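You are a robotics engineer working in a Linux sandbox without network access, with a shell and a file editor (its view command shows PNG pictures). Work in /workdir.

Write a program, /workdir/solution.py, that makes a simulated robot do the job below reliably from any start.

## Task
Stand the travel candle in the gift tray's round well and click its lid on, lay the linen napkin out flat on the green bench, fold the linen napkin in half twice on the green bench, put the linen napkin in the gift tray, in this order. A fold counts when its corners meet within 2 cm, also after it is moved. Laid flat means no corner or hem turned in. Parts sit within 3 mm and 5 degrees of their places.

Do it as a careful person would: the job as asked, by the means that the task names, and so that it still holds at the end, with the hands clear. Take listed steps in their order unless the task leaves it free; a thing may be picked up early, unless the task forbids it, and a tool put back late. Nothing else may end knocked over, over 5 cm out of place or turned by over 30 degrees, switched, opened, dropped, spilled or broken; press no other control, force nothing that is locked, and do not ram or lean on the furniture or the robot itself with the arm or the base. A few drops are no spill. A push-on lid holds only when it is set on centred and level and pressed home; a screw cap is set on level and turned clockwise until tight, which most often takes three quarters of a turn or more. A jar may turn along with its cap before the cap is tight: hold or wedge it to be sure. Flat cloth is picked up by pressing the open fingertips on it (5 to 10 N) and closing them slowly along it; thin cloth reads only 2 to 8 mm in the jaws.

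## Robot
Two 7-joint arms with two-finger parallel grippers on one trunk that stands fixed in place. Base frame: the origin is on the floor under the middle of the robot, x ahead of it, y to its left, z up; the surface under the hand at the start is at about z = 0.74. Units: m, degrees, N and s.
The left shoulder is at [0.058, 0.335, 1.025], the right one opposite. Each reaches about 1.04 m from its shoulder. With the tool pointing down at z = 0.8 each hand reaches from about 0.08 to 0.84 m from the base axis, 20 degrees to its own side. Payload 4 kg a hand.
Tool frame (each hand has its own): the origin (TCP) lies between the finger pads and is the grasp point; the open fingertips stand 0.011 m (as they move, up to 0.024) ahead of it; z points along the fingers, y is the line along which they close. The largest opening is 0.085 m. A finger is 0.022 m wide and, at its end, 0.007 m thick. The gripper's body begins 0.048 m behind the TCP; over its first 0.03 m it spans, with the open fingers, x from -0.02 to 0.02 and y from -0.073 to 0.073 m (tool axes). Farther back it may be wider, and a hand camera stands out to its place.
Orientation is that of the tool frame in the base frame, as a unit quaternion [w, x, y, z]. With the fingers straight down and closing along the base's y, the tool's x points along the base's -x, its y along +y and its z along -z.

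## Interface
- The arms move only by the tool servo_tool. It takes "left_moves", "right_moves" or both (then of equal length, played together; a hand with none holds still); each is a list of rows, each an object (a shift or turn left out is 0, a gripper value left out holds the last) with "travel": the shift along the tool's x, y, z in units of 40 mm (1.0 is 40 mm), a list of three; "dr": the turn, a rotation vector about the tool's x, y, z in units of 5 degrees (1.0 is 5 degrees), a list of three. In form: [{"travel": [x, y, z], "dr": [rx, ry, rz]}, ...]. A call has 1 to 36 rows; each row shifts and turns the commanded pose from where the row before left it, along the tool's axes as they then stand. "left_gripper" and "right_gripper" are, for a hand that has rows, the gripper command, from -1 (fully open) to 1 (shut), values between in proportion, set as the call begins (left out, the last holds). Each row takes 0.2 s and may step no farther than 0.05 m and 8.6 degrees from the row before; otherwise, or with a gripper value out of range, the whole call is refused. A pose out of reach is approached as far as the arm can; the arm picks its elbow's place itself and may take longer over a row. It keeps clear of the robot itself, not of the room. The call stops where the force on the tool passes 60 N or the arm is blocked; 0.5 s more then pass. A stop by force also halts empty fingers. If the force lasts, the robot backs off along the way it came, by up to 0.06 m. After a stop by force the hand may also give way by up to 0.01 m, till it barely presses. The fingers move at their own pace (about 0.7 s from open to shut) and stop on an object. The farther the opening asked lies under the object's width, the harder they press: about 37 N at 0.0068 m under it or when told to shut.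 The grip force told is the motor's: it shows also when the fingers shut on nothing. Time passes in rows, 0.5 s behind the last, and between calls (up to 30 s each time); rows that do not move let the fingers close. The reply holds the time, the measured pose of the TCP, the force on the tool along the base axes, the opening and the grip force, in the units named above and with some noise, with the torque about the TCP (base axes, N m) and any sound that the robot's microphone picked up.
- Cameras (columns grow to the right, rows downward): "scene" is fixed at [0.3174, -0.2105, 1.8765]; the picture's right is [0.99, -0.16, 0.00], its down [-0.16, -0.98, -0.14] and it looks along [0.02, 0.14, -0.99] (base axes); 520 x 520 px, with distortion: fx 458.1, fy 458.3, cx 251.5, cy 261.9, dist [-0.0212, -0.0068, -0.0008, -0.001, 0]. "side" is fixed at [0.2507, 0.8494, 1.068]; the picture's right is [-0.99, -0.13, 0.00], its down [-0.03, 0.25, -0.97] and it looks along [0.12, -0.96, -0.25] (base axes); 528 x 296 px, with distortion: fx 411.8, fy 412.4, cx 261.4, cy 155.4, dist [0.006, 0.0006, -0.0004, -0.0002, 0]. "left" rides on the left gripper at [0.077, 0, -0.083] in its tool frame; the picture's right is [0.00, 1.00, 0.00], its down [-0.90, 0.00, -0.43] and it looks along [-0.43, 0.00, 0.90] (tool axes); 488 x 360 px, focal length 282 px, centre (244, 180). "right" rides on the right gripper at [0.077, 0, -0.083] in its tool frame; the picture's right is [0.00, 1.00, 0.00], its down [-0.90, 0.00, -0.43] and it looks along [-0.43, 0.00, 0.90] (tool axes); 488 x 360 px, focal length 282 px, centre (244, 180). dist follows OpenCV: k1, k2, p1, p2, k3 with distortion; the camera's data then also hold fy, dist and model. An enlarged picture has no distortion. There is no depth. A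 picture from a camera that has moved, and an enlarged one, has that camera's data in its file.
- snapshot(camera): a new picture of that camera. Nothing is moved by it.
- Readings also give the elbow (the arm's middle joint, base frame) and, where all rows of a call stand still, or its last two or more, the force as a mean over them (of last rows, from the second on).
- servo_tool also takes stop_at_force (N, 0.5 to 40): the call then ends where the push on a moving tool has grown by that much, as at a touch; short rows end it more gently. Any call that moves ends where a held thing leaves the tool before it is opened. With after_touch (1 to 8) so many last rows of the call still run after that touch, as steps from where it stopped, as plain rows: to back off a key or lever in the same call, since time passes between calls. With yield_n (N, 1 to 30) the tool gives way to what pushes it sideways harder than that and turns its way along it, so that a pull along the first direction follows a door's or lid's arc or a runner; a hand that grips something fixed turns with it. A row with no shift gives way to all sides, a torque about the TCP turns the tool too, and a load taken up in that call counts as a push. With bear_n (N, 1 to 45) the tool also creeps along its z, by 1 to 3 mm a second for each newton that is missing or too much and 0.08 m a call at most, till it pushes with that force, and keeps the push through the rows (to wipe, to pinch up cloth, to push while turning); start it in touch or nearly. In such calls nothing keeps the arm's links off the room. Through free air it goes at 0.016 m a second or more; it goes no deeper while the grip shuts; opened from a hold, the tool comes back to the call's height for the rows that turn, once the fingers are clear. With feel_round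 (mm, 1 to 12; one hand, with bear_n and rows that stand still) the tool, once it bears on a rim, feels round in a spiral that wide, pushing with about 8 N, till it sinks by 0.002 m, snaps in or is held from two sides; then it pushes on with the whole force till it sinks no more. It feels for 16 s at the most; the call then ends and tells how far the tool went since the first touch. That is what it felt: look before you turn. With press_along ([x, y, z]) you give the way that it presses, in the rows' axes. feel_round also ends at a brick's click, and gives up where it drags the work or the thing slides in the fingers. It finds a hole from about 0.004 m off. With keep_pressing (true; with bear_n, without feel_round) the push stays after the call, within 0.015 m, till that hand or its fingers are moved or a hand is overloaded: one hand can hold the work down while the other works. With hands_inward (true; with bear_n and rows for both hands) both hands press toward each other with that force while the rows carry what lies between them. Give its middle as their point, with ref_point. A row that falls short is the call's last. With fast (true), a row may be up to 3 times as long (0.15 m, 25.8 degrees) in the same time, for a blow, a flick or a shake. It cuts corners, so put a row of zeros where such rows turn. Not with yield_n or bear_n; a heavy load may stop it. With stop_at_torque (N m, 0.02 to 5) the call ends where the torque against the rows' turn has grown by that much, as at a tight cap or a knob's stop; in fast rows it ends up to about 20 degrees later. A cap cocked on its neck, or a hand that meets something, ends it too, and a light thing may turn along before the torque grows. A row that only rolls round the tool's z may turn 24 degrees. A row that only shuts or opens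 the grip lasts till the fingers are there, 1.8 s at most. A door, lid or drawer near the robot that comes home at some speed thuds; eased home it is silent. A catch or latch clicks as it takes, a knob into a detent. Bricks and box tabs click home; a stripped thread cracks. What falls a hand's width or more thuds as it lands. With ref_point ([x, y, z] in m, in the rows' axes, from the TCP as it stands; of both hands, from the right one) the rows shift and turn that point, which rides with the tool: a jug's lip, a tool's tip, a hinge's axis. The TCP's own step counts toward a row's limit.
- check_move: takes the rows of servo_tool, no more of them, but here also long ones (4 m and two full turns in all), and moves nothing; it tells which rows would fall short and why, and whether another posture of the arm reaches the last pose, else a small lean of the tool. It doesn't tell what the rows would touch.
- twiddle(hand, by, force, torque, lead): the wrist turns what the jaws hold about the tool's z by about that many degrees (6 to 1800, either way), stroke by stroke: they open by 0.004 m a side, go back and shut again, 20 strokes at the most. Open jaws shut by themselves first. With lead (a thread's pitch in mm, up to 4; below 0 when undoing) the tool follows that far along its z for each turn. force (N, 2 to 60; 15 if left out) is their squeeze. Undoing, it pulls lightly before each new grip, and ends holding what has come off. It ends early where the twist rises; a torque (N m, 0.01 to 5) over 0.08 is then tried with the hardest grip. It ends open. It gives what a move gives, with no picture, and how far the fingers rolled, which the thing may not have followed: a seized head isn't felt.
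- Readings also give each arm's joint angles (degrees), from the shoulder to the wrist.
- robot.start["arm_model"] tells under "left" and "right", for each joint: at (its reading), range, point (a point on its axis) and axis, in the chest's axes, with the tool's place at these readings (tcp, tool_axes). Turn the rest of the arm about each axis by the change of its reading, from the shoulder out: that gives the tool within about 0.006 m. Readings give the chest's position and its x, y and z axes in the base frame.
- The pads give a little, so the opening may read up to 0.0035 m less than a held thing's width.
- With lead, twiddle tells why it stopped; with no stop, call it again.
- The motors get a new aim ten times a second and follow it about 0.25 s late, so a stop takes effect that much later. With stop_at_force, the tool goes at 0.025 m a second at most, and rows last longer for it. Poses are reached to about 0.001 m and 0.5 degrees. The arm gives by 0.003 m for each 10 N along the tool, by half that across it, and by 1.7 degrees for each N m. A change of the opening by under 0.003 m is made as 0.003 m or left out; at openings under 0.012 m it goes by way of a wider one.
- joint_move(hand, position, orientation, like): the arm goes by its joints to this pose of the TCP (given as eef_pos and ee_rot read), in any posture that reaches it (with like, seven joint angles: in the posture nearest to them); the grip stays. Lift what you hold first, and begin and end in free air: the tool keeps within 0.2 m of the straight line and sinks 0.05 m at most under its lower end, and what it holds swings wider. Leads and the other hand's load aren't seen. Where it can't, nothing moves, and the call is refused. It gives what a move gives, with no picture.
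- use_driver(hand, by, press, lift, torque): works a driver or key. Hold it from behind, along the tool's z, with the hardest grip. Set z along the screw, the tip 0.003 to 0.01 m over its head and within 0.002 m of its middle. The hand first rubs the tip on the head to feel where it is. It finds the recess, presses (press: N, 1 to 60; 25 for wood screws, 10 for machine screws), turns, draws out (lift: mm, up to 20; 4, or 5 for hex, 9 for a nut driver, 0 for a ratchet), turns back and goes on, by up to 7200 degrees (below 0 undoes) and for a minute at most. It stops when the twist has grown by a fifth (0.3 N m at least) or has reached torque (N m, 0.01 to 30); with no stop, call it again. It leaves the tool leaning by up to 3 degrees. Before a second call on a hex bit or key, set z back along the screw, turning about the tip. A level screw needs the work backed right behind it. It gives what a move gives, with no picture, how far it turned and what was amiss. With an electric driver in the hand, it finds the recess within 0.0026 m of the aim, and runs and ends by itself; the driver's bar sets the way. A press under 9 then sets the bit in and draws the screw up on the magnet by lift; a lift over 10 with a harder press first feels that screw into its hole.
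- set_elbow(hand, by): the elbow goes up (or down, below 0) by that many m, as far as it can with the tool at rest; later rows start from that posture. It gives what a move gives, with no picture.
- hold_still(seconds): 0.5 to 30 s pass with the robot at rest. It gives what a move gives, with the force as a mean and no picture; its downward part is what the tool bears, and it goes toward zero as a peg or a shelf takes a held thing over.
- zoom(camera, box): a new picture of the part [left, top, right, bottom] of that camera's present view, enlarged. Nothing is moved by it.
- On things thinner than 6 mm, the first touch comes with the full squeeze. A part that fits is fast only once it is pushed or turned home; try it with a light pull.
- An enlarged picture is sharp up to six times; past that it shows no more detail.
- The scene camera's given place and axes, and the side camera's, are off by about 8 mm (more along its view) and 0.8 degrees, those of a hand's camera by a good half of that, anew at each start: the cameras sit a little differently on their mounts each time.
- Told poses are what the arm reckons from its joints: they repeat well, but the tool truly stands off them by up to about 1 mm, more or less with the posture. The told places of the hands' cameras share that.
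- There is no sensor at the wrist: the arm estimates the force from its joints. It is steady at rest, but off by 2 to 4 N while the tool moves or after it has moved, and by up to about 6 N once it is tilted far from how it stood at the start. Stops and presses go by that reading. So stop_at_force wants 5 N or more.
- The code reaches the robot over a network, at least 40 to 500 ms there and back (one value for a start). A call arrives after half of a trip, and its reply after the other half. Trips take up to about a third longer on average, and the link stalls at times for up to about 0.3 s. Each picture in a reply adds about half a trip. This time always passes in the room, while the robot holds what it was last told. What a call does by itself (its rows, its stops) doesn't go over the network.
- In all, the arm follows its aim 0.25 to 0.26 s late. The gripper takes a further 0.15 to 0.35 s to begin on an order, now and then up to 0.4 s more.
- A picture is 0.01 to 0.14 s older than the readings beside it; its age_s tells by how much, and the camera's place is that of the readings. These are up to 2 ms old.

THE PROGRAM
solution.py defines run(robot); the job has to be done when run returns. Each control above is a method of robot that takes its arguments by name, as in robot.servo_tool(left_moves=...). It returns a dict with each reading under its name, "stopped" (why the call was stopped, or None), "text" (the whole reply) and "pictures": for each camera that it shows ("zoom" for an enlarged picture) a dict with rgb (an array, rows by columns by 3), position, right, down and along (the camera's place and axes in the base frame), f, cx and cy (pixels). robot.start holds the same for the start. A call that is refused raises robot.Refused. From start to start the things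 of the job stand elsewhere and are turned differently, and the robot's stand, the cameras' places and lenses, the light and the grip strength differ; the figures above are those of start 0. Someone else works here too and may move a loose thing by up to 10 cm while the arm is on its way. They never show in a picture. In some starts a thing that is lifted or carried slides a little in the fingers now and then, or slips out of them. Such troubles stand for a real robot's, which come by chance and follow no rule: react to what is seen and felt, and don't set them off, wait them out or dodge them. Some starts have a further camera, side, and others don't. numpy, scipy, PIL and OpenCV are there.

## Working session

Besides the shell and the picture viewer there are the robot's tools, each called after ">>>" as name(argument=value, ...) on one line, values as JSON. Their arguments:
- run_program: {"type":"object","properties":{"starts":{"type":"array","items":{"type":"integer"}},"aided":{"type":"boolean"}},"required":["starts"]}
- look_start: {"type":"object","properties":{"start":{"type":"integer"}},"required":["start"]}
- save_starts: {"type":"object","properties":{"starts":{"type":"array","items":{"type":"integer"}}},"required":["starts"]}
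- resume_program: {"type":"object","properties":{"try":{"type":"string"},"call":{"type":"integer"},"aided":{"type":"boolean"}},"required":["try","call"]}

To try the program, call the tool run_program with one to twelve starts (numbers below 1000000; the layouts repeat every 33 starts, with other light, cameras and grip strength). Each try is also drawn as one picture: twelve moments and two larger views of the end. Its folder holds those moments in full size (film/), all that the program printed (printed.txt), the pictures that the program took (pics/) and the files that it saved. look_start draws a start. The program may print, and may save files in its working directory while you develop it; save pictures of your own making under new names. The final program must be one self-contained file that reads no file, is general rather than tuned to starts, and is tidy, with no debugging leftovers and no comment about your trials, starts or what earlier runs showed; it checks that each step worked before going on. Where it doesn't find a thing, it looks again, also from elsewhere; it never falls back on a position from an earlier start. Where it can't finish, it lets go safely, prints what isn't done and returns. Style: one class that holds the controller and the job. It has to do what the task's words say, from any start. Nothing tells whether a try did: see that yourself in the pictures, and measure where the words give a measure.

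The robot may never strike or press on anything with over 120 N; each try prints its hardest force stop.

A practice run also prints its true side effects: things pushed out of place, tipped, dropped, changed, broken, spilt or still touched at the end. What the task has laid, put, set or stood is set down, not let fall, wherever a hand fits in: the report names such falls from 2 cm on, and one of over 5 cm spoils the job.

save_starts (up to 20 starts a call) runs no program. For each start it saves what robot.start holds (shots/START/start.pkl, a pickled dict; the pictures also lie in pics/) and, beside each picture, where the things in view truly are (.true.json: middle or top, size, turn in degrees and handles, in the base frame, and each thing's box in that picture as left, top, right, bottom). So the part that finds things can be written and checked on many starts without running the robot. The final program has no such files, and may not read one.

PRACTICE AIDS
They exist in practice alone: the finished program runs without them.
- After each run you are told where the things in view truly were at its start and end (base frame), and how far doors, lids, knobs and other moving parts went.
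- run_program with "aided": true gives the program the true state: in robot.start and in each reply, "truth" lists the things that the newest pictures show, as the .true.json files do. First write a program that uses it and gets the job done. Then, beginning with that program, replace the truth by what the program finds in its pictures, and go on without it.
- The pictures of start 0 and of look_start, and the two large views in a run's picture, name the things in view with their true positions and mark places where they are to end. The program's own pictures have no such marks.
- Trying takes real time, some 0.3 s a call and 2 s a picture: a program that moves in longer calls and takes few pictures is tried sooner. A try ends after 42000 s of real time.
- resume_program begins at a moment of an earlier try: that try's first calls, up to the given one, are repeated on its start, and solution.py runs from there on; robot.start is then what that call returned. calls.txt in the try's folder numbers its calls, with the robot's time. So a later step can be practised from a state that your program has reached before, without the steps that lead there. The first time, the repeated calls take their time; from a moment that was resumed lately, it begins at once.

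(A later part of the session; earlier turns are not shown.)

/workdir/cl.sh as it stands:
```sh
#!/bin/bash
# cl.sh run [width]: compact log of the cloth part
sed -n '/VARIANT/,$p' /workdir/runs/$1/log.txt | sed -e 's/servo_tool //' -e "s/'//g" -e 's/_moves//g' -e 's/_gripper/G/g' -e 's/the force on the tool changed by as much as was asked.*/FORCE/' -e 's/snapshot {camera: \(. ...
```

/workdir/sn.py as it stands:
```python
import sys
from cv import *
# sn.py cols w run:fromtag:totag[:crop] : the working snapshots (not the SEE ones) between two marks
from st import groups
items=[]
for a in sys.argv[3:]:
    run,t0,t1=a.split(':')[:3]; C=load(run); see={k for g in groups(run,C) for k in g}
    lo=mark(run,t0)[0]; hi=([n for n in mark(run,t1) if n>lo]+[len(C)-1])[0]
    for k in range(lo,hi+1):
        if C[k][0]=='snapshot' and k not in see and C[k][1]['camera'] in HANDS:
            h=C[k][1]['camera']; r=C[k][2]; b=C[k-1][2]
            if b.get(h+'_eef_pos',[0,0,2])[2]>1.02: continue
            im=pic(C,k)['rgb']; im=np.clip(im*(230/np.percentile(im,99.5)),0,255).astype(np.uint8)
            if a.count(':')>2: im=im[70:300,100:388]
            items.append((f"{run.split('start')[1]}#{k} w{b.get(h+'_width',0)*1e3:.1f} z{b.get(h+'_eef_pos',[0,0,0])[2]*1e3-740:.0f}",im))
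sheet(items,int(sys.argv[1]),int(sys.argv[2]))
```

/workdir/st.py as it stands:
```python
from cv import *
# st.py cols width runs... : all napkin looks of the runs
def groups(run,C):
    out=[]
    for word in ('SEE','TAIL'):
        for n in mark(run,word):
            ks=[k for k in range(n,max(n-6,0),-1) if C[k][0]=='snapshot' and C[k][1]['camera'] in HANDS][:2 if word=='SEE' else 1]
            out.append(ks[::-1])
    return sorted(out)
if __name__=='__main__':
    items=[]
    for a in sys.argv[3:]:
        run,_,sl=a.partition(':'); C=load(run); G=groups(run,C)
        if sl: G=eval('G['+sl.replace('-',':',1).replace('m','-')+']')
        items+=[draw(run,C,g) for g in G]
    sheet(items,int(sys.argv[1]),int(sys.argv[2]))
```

View /workdir/v/m.png

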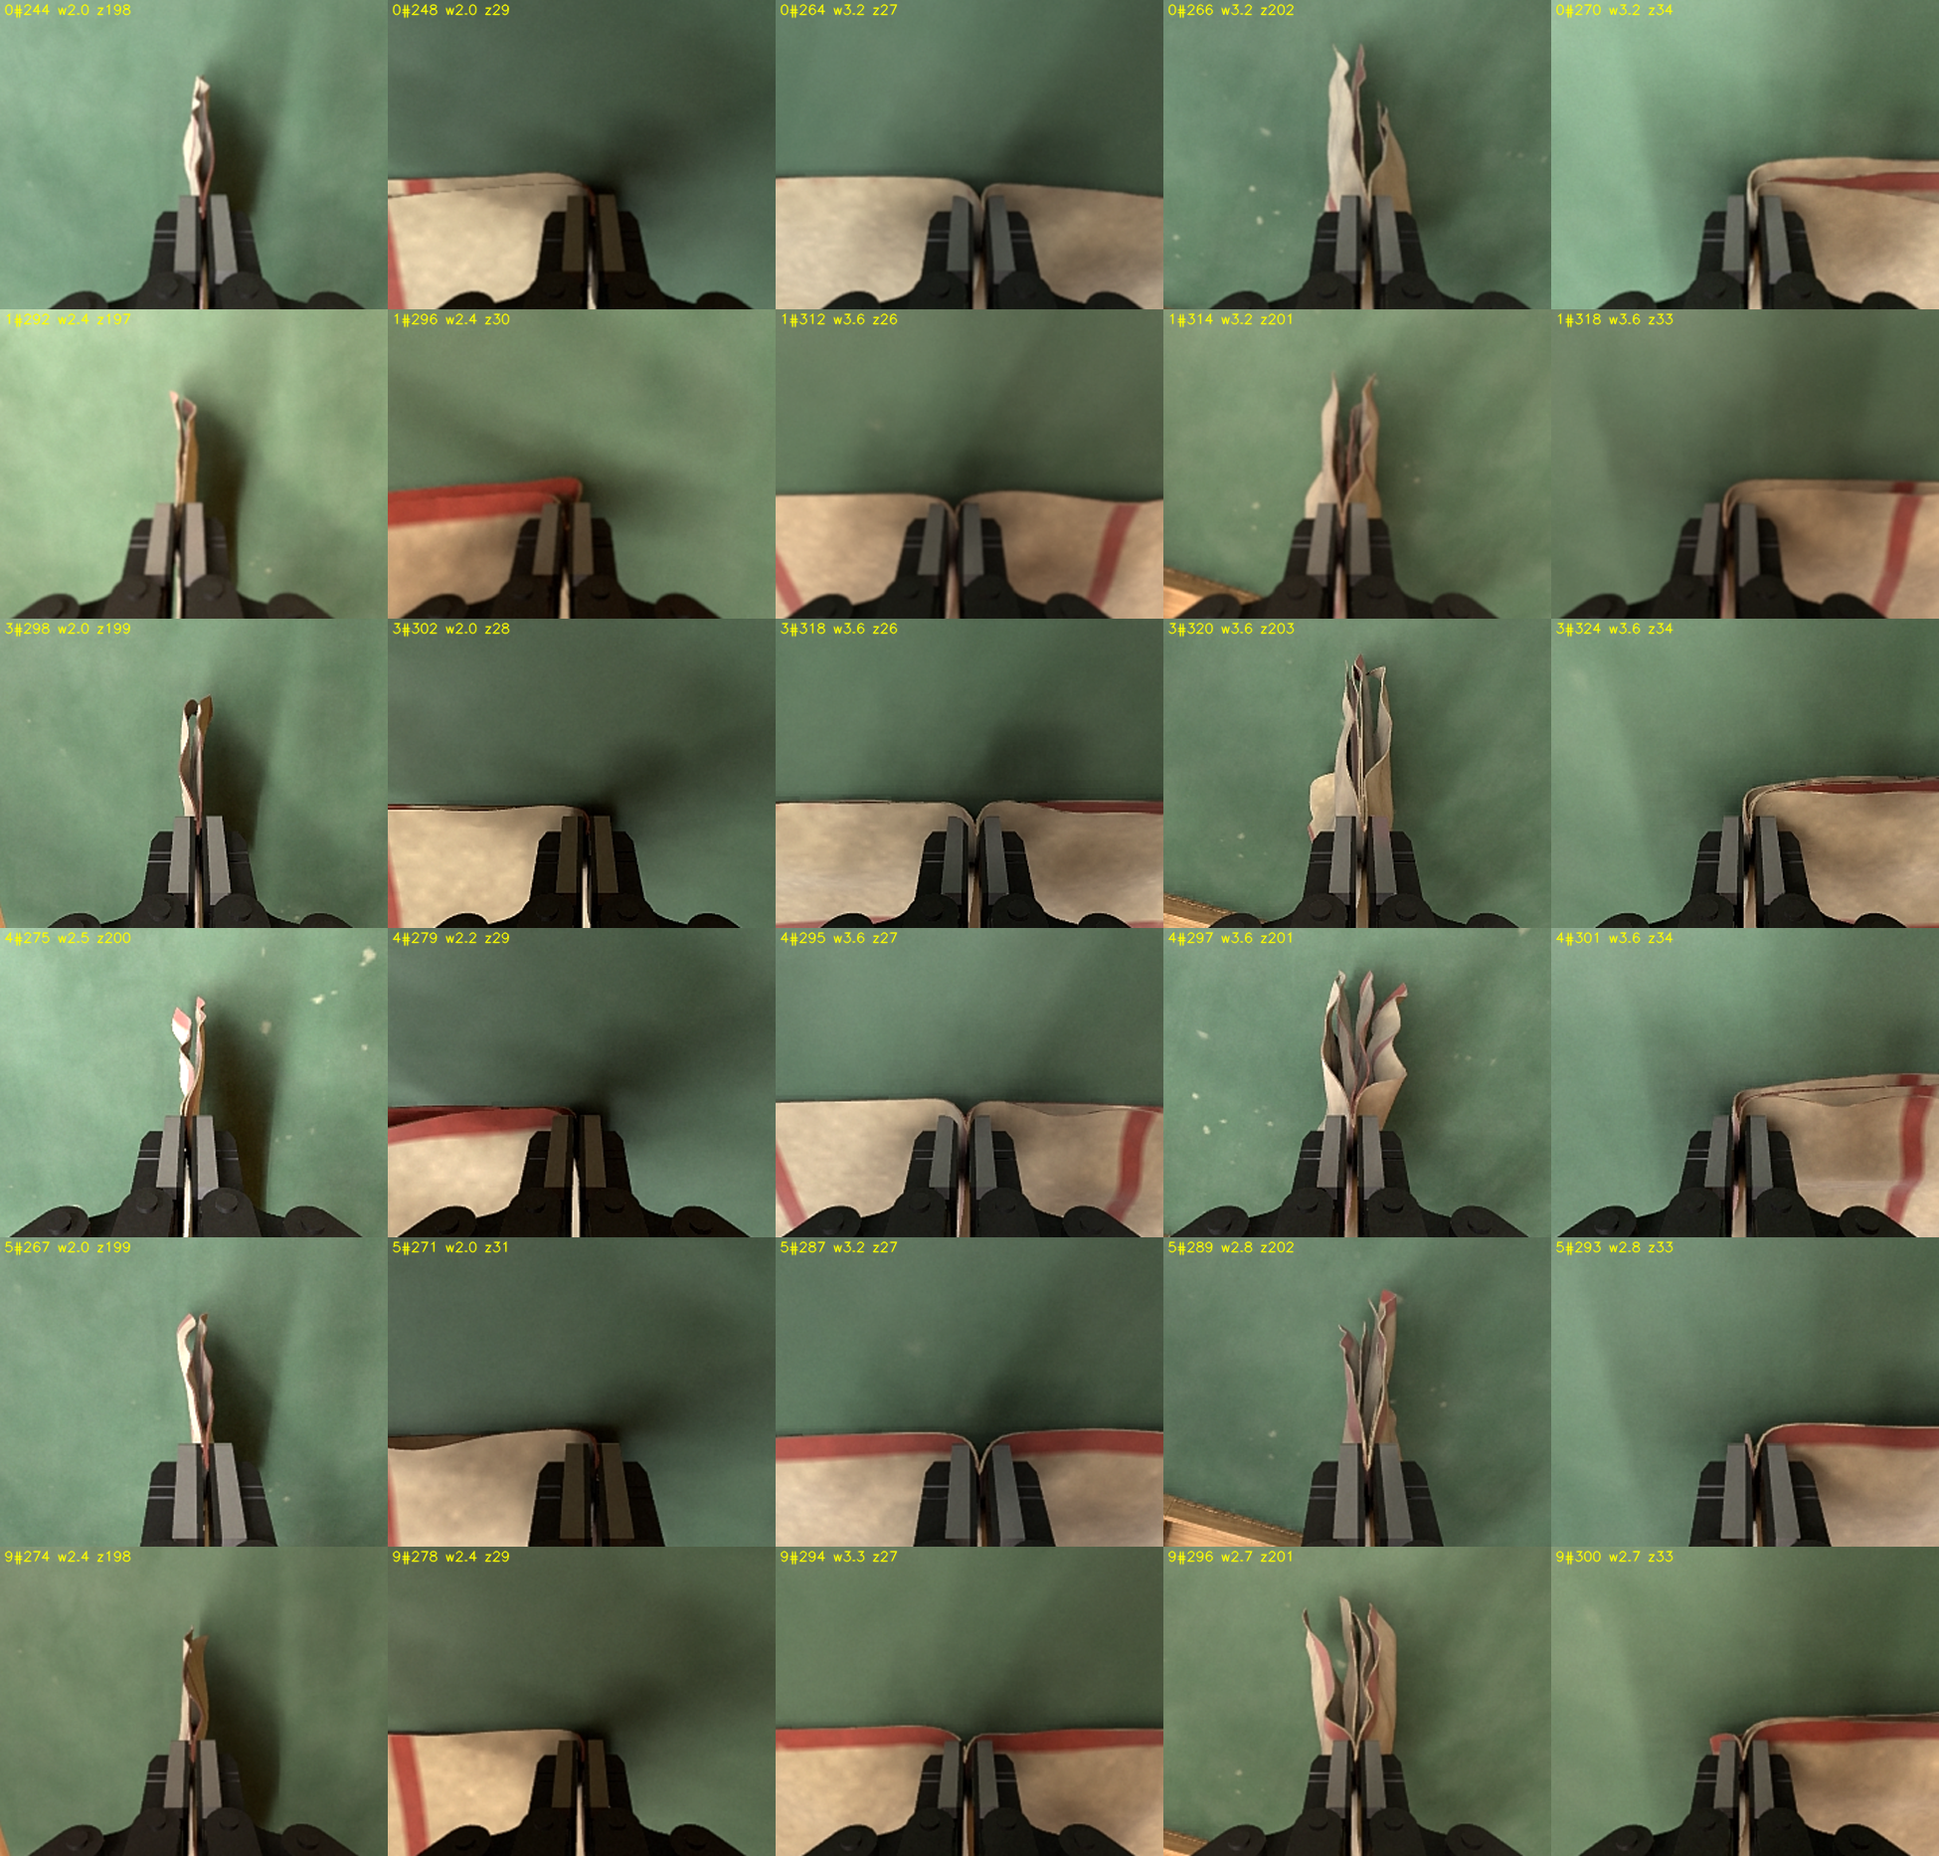

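```bash
cd /workdir; python sn.py 7 280 012_start{13,19}:'FOLD1 ':FOLD1b:c; ./cl.sh 012_start13 200 | sed -n '/^#160/,/^#200/p'
```

```text
#160 joint_move {hand: R,position: [0.36,-0.42,1.0],} real 14 t=395.4 | r [0.3601,-0.4201,0.9997] F[-0.1,-0.5,-1.7] w0.0851 g0.1
#161 joint_move {hand: L,position: [0.525,0.038,0.89],} real 9 t=398.8 | l [0.5249,0.0379,0.8898] F[-0.8,1.8,1.2] w0.0851 g0.1
#162 {L: 2,LG: -0.082} real 4 t=400.1 | l [0.5253,0.0388,0.7985] F[-0.5,0.8,-1.1] w0.0465 g0.0
#163 {L: 4} real 8 t=401.7 | l [0.5254,0.0386,0.7681] F[-0.2,1.8,0.5] w0.0465 g0.0
#164 {L: 8,bear_n: 20} real 42 t=404.5 | l [0.5295,0.0352,0.762] F[-1.7,1.8,16.4] w0.0525 g7.1
#165 {L: 2,bear_n: 20,LG: 1.0} real 91 t=410.4 | l [0.5317,0.035,0.7667] F[0.5,1.7,19.1] w0.0063 g4.9
#166 {L: 2} real 24 t=411.6 | l [0.5317,0.035,0.7667] F[0.6,1.8,19.1] w0.0063 g4.5
    PROBE 20 0.046 7 1 0.0063
#167 snap l 8
#168 {L: 4,bear_n: 6,LG: -0.082} real 46 t=414.1 | l [0.5274,0.0369,0.7642] F[-1.1,0.1,6.9] w0.0469 g0.9
#169 {L: 1} real 12 t=415.0 | l [0.5261,0.0381,0.7898] F[0.2,0.6,-0.2] w0.0465 g0.0
#170 {L: 1,LG: -0.082} real 2 t=415.9 | l [0.5248,0.0377,0.7981] F[-0.4,-0.3,-0.2] w0.0465 g0.1
#171 {L: 4} real 9 t=417.5 | l [0.5253,0.0383,0.7681] F[-0.7,-0.3,0.3] w0.0465 g0.1
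#172 {L: 8,bear_n: 35} real 54 t=420.5 | l [0.5315,0.0319,0.7519] F[1.1,-1.6,14.8] w0.0567 g7.7
#173 {L: 2,bear_n: 35,LG: 1.0} real 129 t=426.4 | l [0.5346,0.0287,0.7266] F[-3.2,4.2,29.5] w0.0878 g0.0
#174 {L: 2} real 29 t=427.6 | l [0.5357,0.0291,0.7264] F[-3.0,4.5,30.3] w0.0878 g0.0
    PROBE 35 0.046 7 1 0.0878
#175 snap l 5
#176 {L: 4,bear_n: 6,LG: -0.082} real 114 t=434.3 | l [0.5298,0.0326,0.734] F[-0.8,0.8,6.6] w0.0858 g2.3
#177 {L: 1} real 19 t=435.3 | l [0.5282,0.0345,0.7594] F[-1.2,-1.3,-0.8] w0.0759 g2.0 || stopped in row 1 (L hand): the held thing L the tool; the commanded pose is now the measured one
#178 {L: 1,LG: -0.082} real 16 t=436.8 | l [0.5248,0.0378,0.7981] F[0.3,0.5,0.9] w0.0458 g0.1
#179 {L: 4} real 7 t=438.3 | l [0.5252,0.0387,0.7677] F[1.3,0.6,-0.6] w0.0458 g0.0
#180 {L: 8,bear_n: 3} real 29 t=440.7 | l [0.5256,0.0381,0.7642] F[0.9,0.6,2.4] w0.0458 g0.2
#181 {L: 2,bear_n: 3,LG: 1.0} real 94 t=446.6 | l [0.5266,0.038,0.7671] F[1.1,1.3,3.2] w0.0032 g5.6
#182 {L: 2} real 14 t=447.7 | l [0.5266,0.038,0.7671] F[1.1,1.3,3.1] w0.0032 g5.0
    PROBE 3 0.046 7 1 0.0032
#183 snap l 3
#184 {L: 4,bear_n: 6,LG: -0.082} real 17 t=450.2 | l [0.5257,0.0385,0.7643] F[-0.1,1.8,3.9] w0.0458 g0.6
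#185 {L: 1} real 5 t=451.2 | l [0.5255,0.0379,0.7916] F[-1.3,0.5,-1.2] w0.0455 g0.0
#186 {L: 1,LG: -0.647} real 3 t=452.6 | l [0.5258,0.0381,0.7925] F[-0.4,1.3,-1.4] w0.0707 g0.0
#187 {L: 4} real 5 t=454.3 | l [0.5252,0.0374,0.7629] F[-1.2,0.5,0.1] w0.0707 g0.0
#188 {L: 8,bear_n: 25} real 14 t=456.6 | l [0.531,0.0321,0.751] F[1.2,0.0,15.9] w0.0752 g6.6
#189 {L: 2,bear_n: 25,LG: 1.0} real 51 t=462.6 | l [0.5312,0.0304,0.7264] F[-3.5,2.2,24.7] w0.0878 g0.0
#190 {L: 2} real 14 t=463.7 | l [0.5312,0.0304,0.7264] F[-3.5,2.2,24.8] w0.0878 g0.1
    PROBE 25 0.07 7 1 0.0878
#191 snap l 3
#192 {L: 4,bear_n: 6,LG: -0.647} real 107 t=470.4 | l [0.5293,0.0325,0.7359] F[0.2,-0.5,6.7] w0.0847 g1.6
#193 {L: 1} real 14 t=471.5 | l [0.5271,0.0342,0.7617] F[-0.8,1.6,0.2] w0.0777 g0.9 || stopped in row 1 (L hand): the held thing L the tool; the commanded pose is now the measured one
#194 {L: 3,LG: -0.082} real 17 t=472.9 | l [0.5211,0.0461,0.7995] F[0.1,0.8,1.1] w0.0455 g0.0
#195 {L: 4} real 18 t=474.4 | l [0.5206,0.0469,0.7687] F[-1.1,0.5,1.5] w0.0455 g0.1
#196 {L: 8,bear_n: 25} real 43 t=476.7 | l [0.5265,0.0401,0.7653] F[-5.4,5.1,23.7] w0.0476 g4.7
#197 {L: 2,bear_n: 25,LG: 1.0} real 87 t=480.1 | l [0.5309,0.0371,0.7677] F[-1.2,2.9,26.8] w0.0049 g26.6
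#198 {L: 2} real 34 t=481.2 | l [0.5309,0.0371,0.7677] F[-1.2,2.8,26.8] w0.0049 g27.0
    PROBE 25 0.046 25 1 0.0049
#199 snap l 8
#200 {L: 4,bear_n: 6,LG: -0.082} real 47 t=483.7 | l [0.5239,0.0418,0.7652] F[0.8,0.9,7.7] w0.0458 g0.2
```

View /workdir/v/m.png

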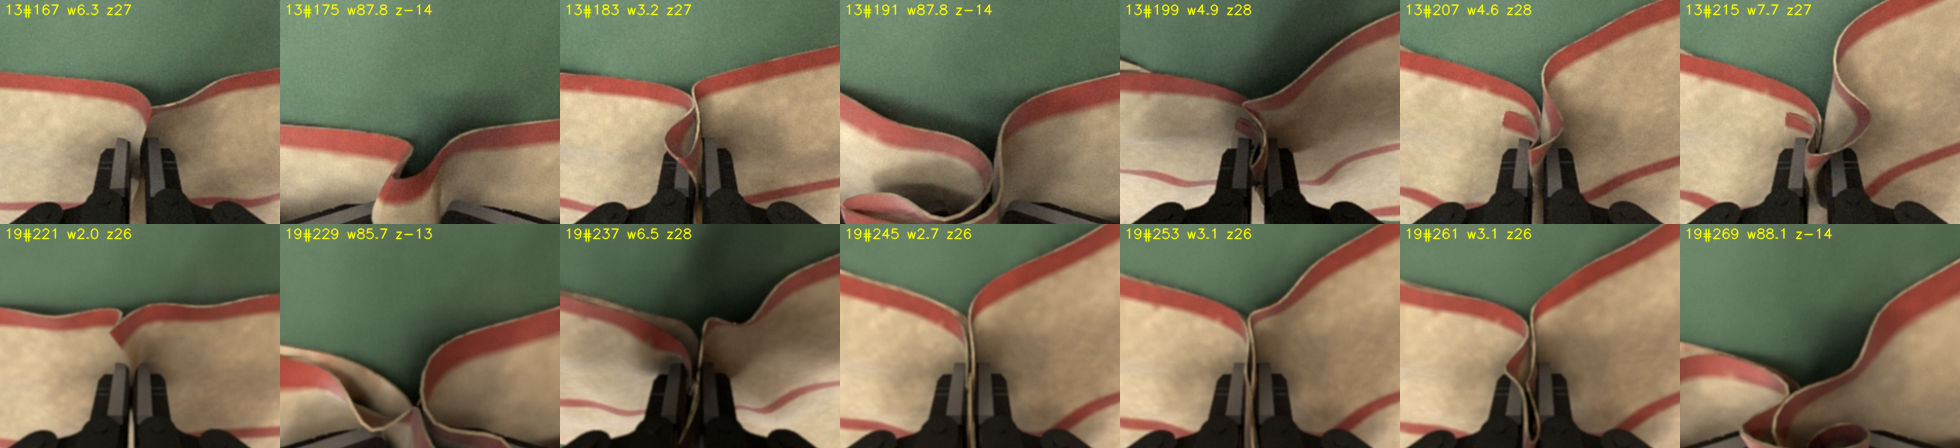

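```bash
cd /workdir; for s in 3 5 9 1; do echo "== $s"; grep -E '^#[0-9]+ snapshot|STATE|FOLD|MOVED|DRAW' runs/012_start$s/log.txt | sed -n '/STATE 0.3/,$p' | sed -e "s/snapshot {'camera': '\(.\)[a-z]*'} real [0-9]*//" -e 's/travel.*//' -e 's/0\.7\([4-9][0-9]\)\]/z\1]/g; s/0\.74\]/z40]/g; s/0\.75\]/z50]/g' | cut -c1-150 | tail -42 | head -36; done
```

```text
== 3
#265  nap [[0.67, 0.17, z41], [0.354, 0.151, z40], [0.341, -0.163, z41], [0.661, -0.147, z58]] open 0.99 top 0.758
    STATE 0.3358 0.3398 0.0163 0.99
    DRAW 1
#276  nap [[0.73, 0.172, z41], [0.411, 0.153, z41], [0.398, -0.163, z41], [0.724, -0.152, z54]] open 1.0 top 0.754
#277  nap [[0.73, 0.172, z41], [0.411, 0.153, z41], [0.398, -0.163, z41], [0.724, -0.152, z54]] open 1.0 top 0.754
    STATE 0.3395 0.3403 0.0174 1.0
    DRAW -1
#288  nap [[0.674, 0.171, z41], [0.354, 0.156, z41], [0.339, -0.163, z41], [0.666, -0.15, z54]] open 1.0 top 0.754
#289  nap [[0.674, 0.171, z41], [0.354, 0.156, z41], [0.339, -0.163, z41], [0.666, -0.15, z54]] open 1.0 top 0.754
    STATE 0.3397 0.3398 0.0183 1.0
#298  nap [[0.509, 0.171, z65], [0.505, 0.158, z76], [0.5, -0.163, z62], [0.522, -0.148, z75]] open 0.1 top 0.931
#302  nap [[0.664, 0.128, z41], [0.657, 0.124, z42], [0.359, -0.011, z41], [0.382, -0.022, z40]] open 0.49 top 0.76
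#308  nap [[0.664, 0.128, z41], [0.657, 0.125, z42], [0.359, -0.011, z41], [0.382, -0.022, z40]] open 0.51 top 0.753
#309  nap [[0.664, 0.128, z41], [0.657, 0.125, z42], [0.359, -0.011, z41], [0.382, -0.022, z40]] open 0.51 top 0.753
    FOLD1 [0.1719, 0.3381] 0.0073 (array([0.008, 0.335, 0.319, 0.328, 0.312, 0.026]), 0.51, 0.753)
#318  nap [[0.645, 0.122, z41], [0.639, 0.119, z42], [0.376, -0.005, z41], [0.399, -0.016, z40]] open 0.45 top 0.762
#320  nap [[0.511, 0.063, z68], [0.518, 0.055, z79], [0.504, 0.055, z68], [0.521, 0.049, z77]] open 0.07 top 0.934
#324  nap [[0.589, 0.079, z48], [0.586, 0.079, z49], [0.58, 0.076, z41], [0.582, 0.064, z52]] open 0.24 top 0.766
#330  nap [[0.59, 0.079, z48], [0.587, 0.078, z48], [0.58, 0.076, z41], [0.583, 0.064, z52]] open 0.24 top 0.762
#331  nap [[0.59, 0.079, z48], [0.587, 0.078, z48], [0.58, 0.076, z41], [0.583, 0.064, z52]] open 0.24 top 0.762
    FOLD2 [0.1673, 0.1717] 0.0098 (array([0.003, 0.013, 0.017, 0.01 , 0.015, 0.017]), 0.24, 0.762)
#334  nap [[0.59, 0.079, z48], [0.587, 0.078, z48], [0.58, 0.076, z41], [0.583, 0.064, z52]] open 0.24 top 0.762
#335  nap [[0.59, 0.079, z48], [0.587, 0.078, z48], [0.58, 0.076, z41], [0.583, 0.064, z52]] open 0.24 top 0.762
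#337  nap [[0.59, 0.079, z48], [0.587, 0.078, z48], [0.58, 0.076, z41], [0.583, 0.064, z52]] open 0.24 top 0.762
#344  nap [[0.59, 0.079, z48], [0.587, 0.078, z48], [0.58, 0.076, z41], [0.583, 0.064, z52]] open 0.24 top 0.762
#347  nap [[0.59, 0.079, z48], [0.587, 0.078, z48], [0.581, 0.076, z41], [0.583, 0.064, z52]] open 0.24 top 0.763
#350  nap [[0.599, 0.077, z48], [0.596, 0.076, z48], [0.59, 0.074, z41], [0.592, 0.062, z52]] open 0.24 top 0.763
#352  nap [[0.599, 0.077, z48], [0.596, 0.076, z48], [0.59, 0.074, z41], [0.592, 0.062, z52]] open 0.24 top 0.763
#354  nap [[0.457, 0.079, z58], [0.462, 0.067, z65], [0.45, 0.077, z56], [0.462, 0.062, z61]] open 0.07 top 0.922
#359  nap [[0.603, 0.078, z45], [0.6, 0.061, z44], [0.595, 0.08, z41], [0.603, 0.075, z43]] open 0.25 top 0.762
#363  nap [[0.602, 0.078, z45], [0.599, 0.061, z44], [0.595, 0.08, z41], [0.603, 0.074, z43]] open 0.26 top 0.761
#368  nap [[0.602, 0.078, z45], [0.599, 0.061, z44], [0.595, 0.08, z41], [0.603, 0.074, z43]] open 0.26 top 0.761
#369  nap [[0.602, 0.078, z45], [0.599, 0.061, z44], [0.595, 0.08, z41], [0.603, 0.074, z43]] open 0.26 top 0.761
    MOVED [0.1709, 0.1737] 0.0087 (array([0.017, 0.008, 0.005, 0.02 , 0.014, 0.01 ]), 0.26, 0.761)
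#376  nap [[0.602, 0.078, z45], [0.599, 0.061, z44], [0.595, 0.08, z41], [0.603, 0.074, z43]] open 0.26 top 0.761
#379  nap [[0.601, 0.078, z45], [0.598, 0.061, z44], [0.594, 0.08, z41], [0.602, 0.074, z43]] open 0.25 top 0.762
== 5
    STATE 0.3353 0.3386 0.034 0.91
    DRAW -1
#245  nap [[0.347, 0.153, z41], [0.68, 0.17, z44], [0.694, -0.16, z41], [0.369, -0.182, z50]] open 1.0 top 0.75
#246  nap [[0.347, 0.153, z41], [0.68, 0.17, z44], [0.694, -0.16, z41], [0.369, -0.182, z50]] open 1.0 top 0.75
    STATE 0.3383 0.3442 0.0146 1.0
    DRAW 1
#257  nap [[0.405, 0.154, z41], [0.739, 0.171, z44], [0.752, -0.162, z41], [0.424, -0.179, z50]] open 1.0 top 0.75
#258  nap [[0.405, 0.154, z41], [0.739, 0.171, z44], [0.752, -0.162, z41], [0.424, -0.179, z50]] open 1.0 top 0.75
    STATE 0.3398 0.3401 0.0076 1.0
#267  nap [[0.563, 0.159, z64], [0.575, 0.159, z64], [0.593, -0.172, z67], [0.548, -0.167, z76]] open 0.11 top 0.931
#271  nap [[0.699, 0.131, z43], [0.703, 0.125, z41], [0.398, -0.017, z41], [0.397, -0.012, z52]] open 0.49 top 0.764
#277  nap [[0.698, 0.131, z42], [0.702, 0.125, z41], [0.398, -0.017, z41], [0.397, -0.012, z52]] open 0.51 top 0.755
#278  nap [[0.698, 0.131, z42], [0.702, 0.125, z41], [0.398, -0.017, z41], [0.397, -0.012, z52]] open 0.51 top 0.755
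    FOLD1 [0.1672, 0.3396] 0.0099 (array([0.007, 0.335, 0.333, 0.336, 0.335, 0.012]), 0.51, 0.755)
#287  nap [[0.681, 0.125, z43], [0.686, 0.121, z41], [0.419, -0.013, z41], [0.418, -0.01, z52]] open 0.45 top 0.763
#289  nap [[0.56, 0.059, 0.77], [0.555, 0.049, z64], [0.558, 0.034, z68], [0.545, 0.026, z69]] open 0.07 top 0.938
#293  nap [[0.587, 0.081, z41], [0.586, 0.074, z41], [0.581, 0.054, z41], [0.556, 0.042, z40]] open 0.26 top 0.77
#299  nap [[0.588, 0.082, z41], [0.587, 0.075, z41], [0.581, 0.054, z41], [0.556, 0.043, z40]] open 0.27 top 0.771
#300  nap [[0.588, 0.082, z41], [0.587, 0.075, z41], [0.581, 0.054, z41], [0.556, 0.043, z40]] open 0.27 top 0.771
    FOLD2 [0.1748, 0.1899] 0.0304 (array([0.007, 0.029, 0.05 , 0.022, 0.045, 0.027]), 0.27, 0.771)
#303  nap [[0.588, 0.082, z41], [0.587, 0.075, z41], [0.581, 0.054, z41], [0.556, 0.043, z40]] open 0.27 top 0.771
#304  nap [[0.588, 0.082, z41], [0.587, 0.075, z41], [0.581, 0.054, z41], [0.556, 0.043, z40]] open 0.27 top 0.771
#306  nap [[0.588, 0.082, z41], [0.587, 0.075, z41], [0.581, 0.054, z41], [0.556, 0.043, z40]] open 0.27 top 0.771
#313  nap [[0.588, 0.082, z41], [0.587, 0.075, z41], [0.581, 0.054, z41], [0.556, 0.043, z40]] open 0.27 top 0.771
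#316  nap [[0.59, 0.083, z41], [0.589, 0.076, z41], [0.582, 0.055, z41], [0.558, 0.044, z40]] open 0.27 top 0.77
#319  nap [[0.589, 0.083, z41], [0.588, 0.076, z41], [0.582, 0.054, z41], [0.558, 0.043, z40]] open 0.26 top 0.772
#322  nap [[0.587, 0.087, z41], [0.586, 0.08, z41], [0.581, 0.058, z41], [0.558, 0.045, z40]] open 0.24 top 0.774
#324  nap [[0.587, 0.087, z41], [0.586, 0.08, z41], [0.581, 0.058, z41], [0.558, 0.045, z40]] open 0.24 top 0.774
#326  nap [[0.587, 0.087, z41], [0.586, 0.08, z41], [0.581, 0.058, z41], [0.558, 0.045, z40]] open 0.24 top 0.774
#330  nap [[0.585, 0.088, z41], [0.587, 0.079, z41], [0.584, 0.058, z41], [0.561, 0.045, z40]] open 0.27 top 0.774
#335  nap [[0.585, 0.088, z41], [0.587, 0.079, z41], [0.584, 0.058, z41], [0.561, 0.045, z40]] open 0.27 top 0.774
#336  nap [[0.585, 0.088, z41], [0.587, 0.079, z41], [0.584, 0.058, z41], [0.561, 0.045, z40]] open 0.27 top 0.774
#343  nap [[0.585, 0.088, z41], [0.587, 0.079, z41], [0.584, 0.058, z41], [0.561, 0.045, z40]] open 0.27 top 0.774
#346  nap [[0.585, 0.089, z41], [0.587, 0.079, z41], [0.584, 0.058, z41], [0.561, 0.045, z40]] open 0.27 top 0.775
#349  nap [[0.584, 0.089, z41], [0.588, 0.079, z41], [0.585, 0.058, z41], [0.562, 0.045, z40]] open 0.26 top 0.774
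#352  nap [[0.585, 0.09, z42], [0.589, 0.08, z41], [0.586, 0.06, z41], [0.564, 0.046, z41]] open 0.24 top 0.774
== 9
#229  nap [[0.404, 0.177, z41], [0.677, 0.173, z42], [0.679, -0.154, z46], [0.411, -0.154, z41]] open 0.9 top 0.751
#230  nap [[0.404, 0.177, z41], [0.677, 0.173, z42], [0.679, -0.154, z46], [0.411, -0.154, z41]] open 0.9 top 0.751
    STATE 0.3062 0.3367 0.0089 0.9
    DRAW 1
#241  nap [[0.462, 0.176, z41], [0.734, 0.177, z42], [0.739, -0.155, z47], [0.471, -0.153, z41]] open 0.91 top 0.751
#242  nap [[0.462, 0.176, z41], [0.734, 0.177, z42], [0.739, -0.155, z47], [0.471, -0.153, z41]] open 0.91 top 0.751
    STATE 0.3055 0.3404 0.0109 0.91
#264  nap [[0.346, 0.164, z41], [0.675, 0.156, z47], [0.669, -0.175, z41], [0.338, -0.162, z41]] open 0.97 top 0.759
#265  nap [[0.346, 0.164, z41], [0.675, 0.156, z47], [0.669, -0.175, z41], [0.338, -0.162, z41]] open 0.97 top 0.759
    STATE 0.3349 0.3393 0.0192 0.97
#274  nap [[0.508, 0.165, z63], [0.519, 0.158, z68], [0.511, -0.17, z63], [0.499, -0.169, z65]] open 0.11 top 0.93
#278  nap [[0.665, 0.131, z41], [0.657, 0.107, z41], [0.362, -0.014, z41], [0.363, -0.012, z42]] open 0.5 top 0.761
#284  nap [[0.663, 0.132, z41], [0.656, 0.108, z41], [0.362, -0.014, z41], [0.363, -0.012, z42]] open 0.51 top 0.755
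#285  nap [[0.663, 0.132, z41], [0.656, 0.108, z41], [0.362, -0.014, z41], [0.363, -0.012, z42]] open 0.51 top 0.755
    FOLD1 [0.1694, 0.337] 0.0093 (array([0.025, 0.335, 0.333, 0.318, 0.317, 0.002]), 0.51, 0.755)
#294  nap [[0.642, 0.131, z41], [0.638, 0.106, z41], [0.381, -0.004, z41], [0.383, -0.004, z42]] open 0.46 top 0.764
#296  nap [[0.521, 0.065, 0.77], [0.515, 0.043, z76], [0.501, 0.058, z64], [0.483, 0.044, z74]] open 0.07 top 0.934
#300  nap [[0.586, 0.081, z49], [0.583, 0.071, z42], [0.583, 0.079, z41], [0.56, 0.085, z43]] open 0.25 top 0.767
#306  nap [[0.586, 0.081, z49], [0.583, 0.071, z42], [0.583, 0.079, z41], [0.56, 0.085, z43]] open 0.25 top 0.768
#307  nap [[0.586, 0.081, z49], [0.583, 0.071, z42], [0.583, 0.079, z41], [0.56, 0.085, z43]] open 0.25 top 0.768
    FOLD2 [0.1715, 0.173] 0.0166 (array([0.013, 0.009, 0.027, 0.008, 0.027, 0.024]), 0.25, 0.768)
#310  nap [[0.586, 0.081, z49], [0.583, 0.071, z42], [0.583, 0.079, z41], [0.56, 0.085, z43]] open 0.25 top 0.768
#311  nap [[0.586, 0.081, z49], [0.583, 0.071, z42], [0.583, 0.079, z41], [0.56, 0.085, z43]] open 0.25 top 0.768
#313  nap [[0.586, 0.081, z49], [0.583, 0.071, z42], [0.583, 0.079, z41], [0.56, 0.085, z43]] open 0.25 top 0.768
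#320  nap [[0.586, 0.081, z49], [0.583, 0.071, z42], [0.583, 0.079, z41], [0.56, 0.085, z43]] open 0.25 top 0.769
#323  nap [[0.586, 0.08, z50], [0.582, 0.07, z42], [0.583, 0.079, z41], [0.56, 0.085, z44]] open 0.26 top 0.76
#326  nap [[0.591, 0.083, z51], [0.586, 0.072, z42], [0.587, 0.081, z41], [0.565, 0.086, z45]] open 0.24 top 0.762
#328  nap [[0.591, 0.083, z51], [0.586, 0.072, z42], [0.587, 0.081, z41], [0.565, 0.086, z45]] open 0.24 top 0.762
#330  nap [[0.432, 0.082, z68], [0.422, 0.05, z62], [0.411, 0.048, z48], [0.407, 0.045, z55]] open 0.07 top 0.921
#335  nap [[0.585, 0.091, z44], [0.589, 0.085, z42], [0.588, 0.085, z41], [0.556, 0.068, z41]] open 0.24 top 0.763
#339  nap [[0.585, 0.091, z44], [0.589, 0.085, z42], [0.588, 0.085, z41], [0.556, 0.068, z41]] open 0.25 top 0.758
#344  nap [[0.585, 0.091, z44], [0.589, 0.085, z42], [0.588, 0.085, z41], [0.556, 0.068, z41]] open 0.25 top 0.758
#345  nap [[0.585, 0.091, z44], [0.589, 0.085, z42], [0.588, 0.085, z41], [0.556, 0.068, z41]] open 0.25 top 0.758
    MOVED [0.1698, 0.1733] 0.0123 (array([0.007, 0.007, 0.037, 0.001, 0.037, 0.036]), 0.25, 0.758)
#352  nap [[0.585, 0.091, z44], [0.589, 0.085, z42], [0.588, 0.085, z41], [0.556, 0.068, z41]] open 0.25 top 0.758
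#355  nap [[0.586, 0.092, z45], [0.588, 0.086, z42], [0.588, 0.086, z41], [0.556, 0.069, z41]] open 0.25 top 0.758
== 1
#259  nap [[0.838, 0.157, z41], [0.829, -0.164, z44], [0.504, -0.145, z41], [0.53, 0.188, z44]] open 0.95 top 0.756
    STATE 0.3266 0.3397 0.0205 0.95
    DRAW -1
#270  nap [[0.8, 0.152, z41], [0.779, -0.167, z44], [0.446, -0.147, z41], [0.471, 0.189, z44]] open 0.99 top 0.75
#271  nap [[0.8, 0.152, z41], [0.779, -0.167, z44], [0.446, -0.147, z41], [0.471, 0.189, z44]] open 0.99 top 0.75
    STATE 0.3427 0.3432 0.0209 0.99
    DRAW 1
#282  nap [[0.86, 0.154, z41], [0.839, -0.171, z44], [0.504, -0.153, z41], [0.526, 0.183, z44]] open 0.99 top 0.747
#283  nap [[0.86, 0.154, z41], [0.839, -0.171, z44], [0.504, -0.153, z41], [0.526, 0.183, z44]] open 0.99 top 0.747
    STATE 0.3382 0.3417 0.012 0.99
#292  nap [[0.688, 0.168, z62], [0.684, -0.161, z65], [0.673, -0.165, z62], [0.678, 0.172, 0.76]] open 0.09 top 0.93
#296  nap [[0.816, 0.112, z41], [0.505, -0.009, z41], [0.498, -0.007, z42], [0.808, 0.129, z43]] open 0.5 top 0.766
#302  nap [[0.805, 0.12, z41], [0.505, -0.01, z41], [0.497, -0.008, z41], [0.794, 0.138, z42]] open 0.51 top 0.763
#303  nap [[0.805, 0.12, z41], [0.505, -0.01, z41], [0.497, -0.008, z41], [0.794, 0.138, z42]] open 0.51 top 0.763
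    FOLD1 [0.1662, 0.3397] 0.0099 (array([0.327, 0.334, 0.021, 0.008, 0.325, 0.331]), 0.51, 0.763)
#312  nap [[0.793, 0.114, z41], [0.522, -0.008, z41], [0.516, -0.006, z42], [0.783, 0.129, z44]] open 0.46 top 0.764
#314  nap [[0.673, 0.048, z67], [0.65, 0.047, z64], [0.646, 0.052, z65], [0.672, 0.063, z66]] open 0.08 top 0.936
#318  nap [[0.697, 0.073, z42], [0.694, 0.077, z41], [0.69, 0.084, z41], [0.699, 0.086, z45]] open 0.24 top 0.771
#324  nap [[0.697, 0.073, z42], [0.695, 0.077, z42], [0.69, 0.084, z41], [0.699, 0.086, z46]] open 0.26 top 0.762
#325  nap [[0.697, 0.073, z42], [0.695, 0.077, z42], [0.69, 0.084, z41], [0.699, 0.086, z46]] open 0.26 top 0.762
    FOLD2 [0.1734, 0.1744] 0.0164 (array([0.004, 0.013, 0.014, 0.009, 0.011, 0.01 ]), 0.26, 0.762)
#328  nap [[0.697, 0.073, z42], [0.695, 0.077, z42], [0.69, 0.084, z41], [0.699, 0.086, z46]] open 0.26 top 0.762
#329  nap [[0.697, 0.073, z42], [0.695, 0.077, z42], [0.69, 0.084, z41], [0.699, 0.086, z46]] open 0.26 top 0.762
#331  nap [[0.697, 0.073, z42], [0.695, 0.077, z42], [0.69, 0.084, z41], [0.699, 0.086, z46]] open 0.26 top 0.762
#338  nap [[0.697, 0.073, z42], [0.695, 0.077, z42], [0.69, 0.084, z41], [0.699, 0.086, z46]] open 0.26 top 0.764
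#341  nap [[0.697, 0.073, z42], [0.695, 0.077, z42], [0.69, 0.084, z41], [0.699, 0.086, z46]] open 0.26 top 0.764
#344  nap [[0.703, 0.075, z42], [0.7, 0.078, z42], [0.695, 0.085, z41], [0.704, 0.087, z46]] open 0.24 top 0.77
#346  nap [[0.703, 0.075, z42], [0.7, 0.078, z42], [0.695, 0.085, z41], [0.704, 0.087, z46]] open 0.24 top 0.77
#348  nap [[0.568, 0.055, z53], [0.551, 0.063, z49], [0.535, 0.072, z50], [0.586, 0.059, z49]] open 0.09 top 0.924
#353  nap [[0.7, 0.065, z55], [0.71, 0.071, z48], [0.697, 0.09, z41], [0.717, 0.066, z56]] open 0.25 top 0.768
#357  nap [[0.699, 0.065, z54], [0.709, 0.071, z48], [0.696, 0.09, z41], [0.716, 0.066, z55]] open 0.25 top 0.766
#362  nap [[0.699, 0.065, z54], [0.709, 0.071, z48], [0.696, 0.09, z41], [0.716, 0.067, z55]] open 0.26 top 0.766
#363  nap [[0.699, 0.065, z54], [0.709, 0.071, z48], [0.696, 0.09, z41], [0.716, 0.067, z55]] open 0.26 top 0.766
    MOVED [0.1768, 0.1795] 0.0241 (array([0.013, 0.028, 0.017, 0.024, 0.011, 0.034]), 0.26, 0.766)
#370  nap [[0.7, 0.065, z54], [0.709, 0.071, z48], [0.696, 0.09, z41], [0.717, 0.066, z55]] open 0.26 top 0.766
#373  nap [[0.699, 0.066, z54], [0.709, 0.071, z48], [0.696, 0.09, z41], [0.716, 0.066, z55]] open 0.25 top 0.766
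```

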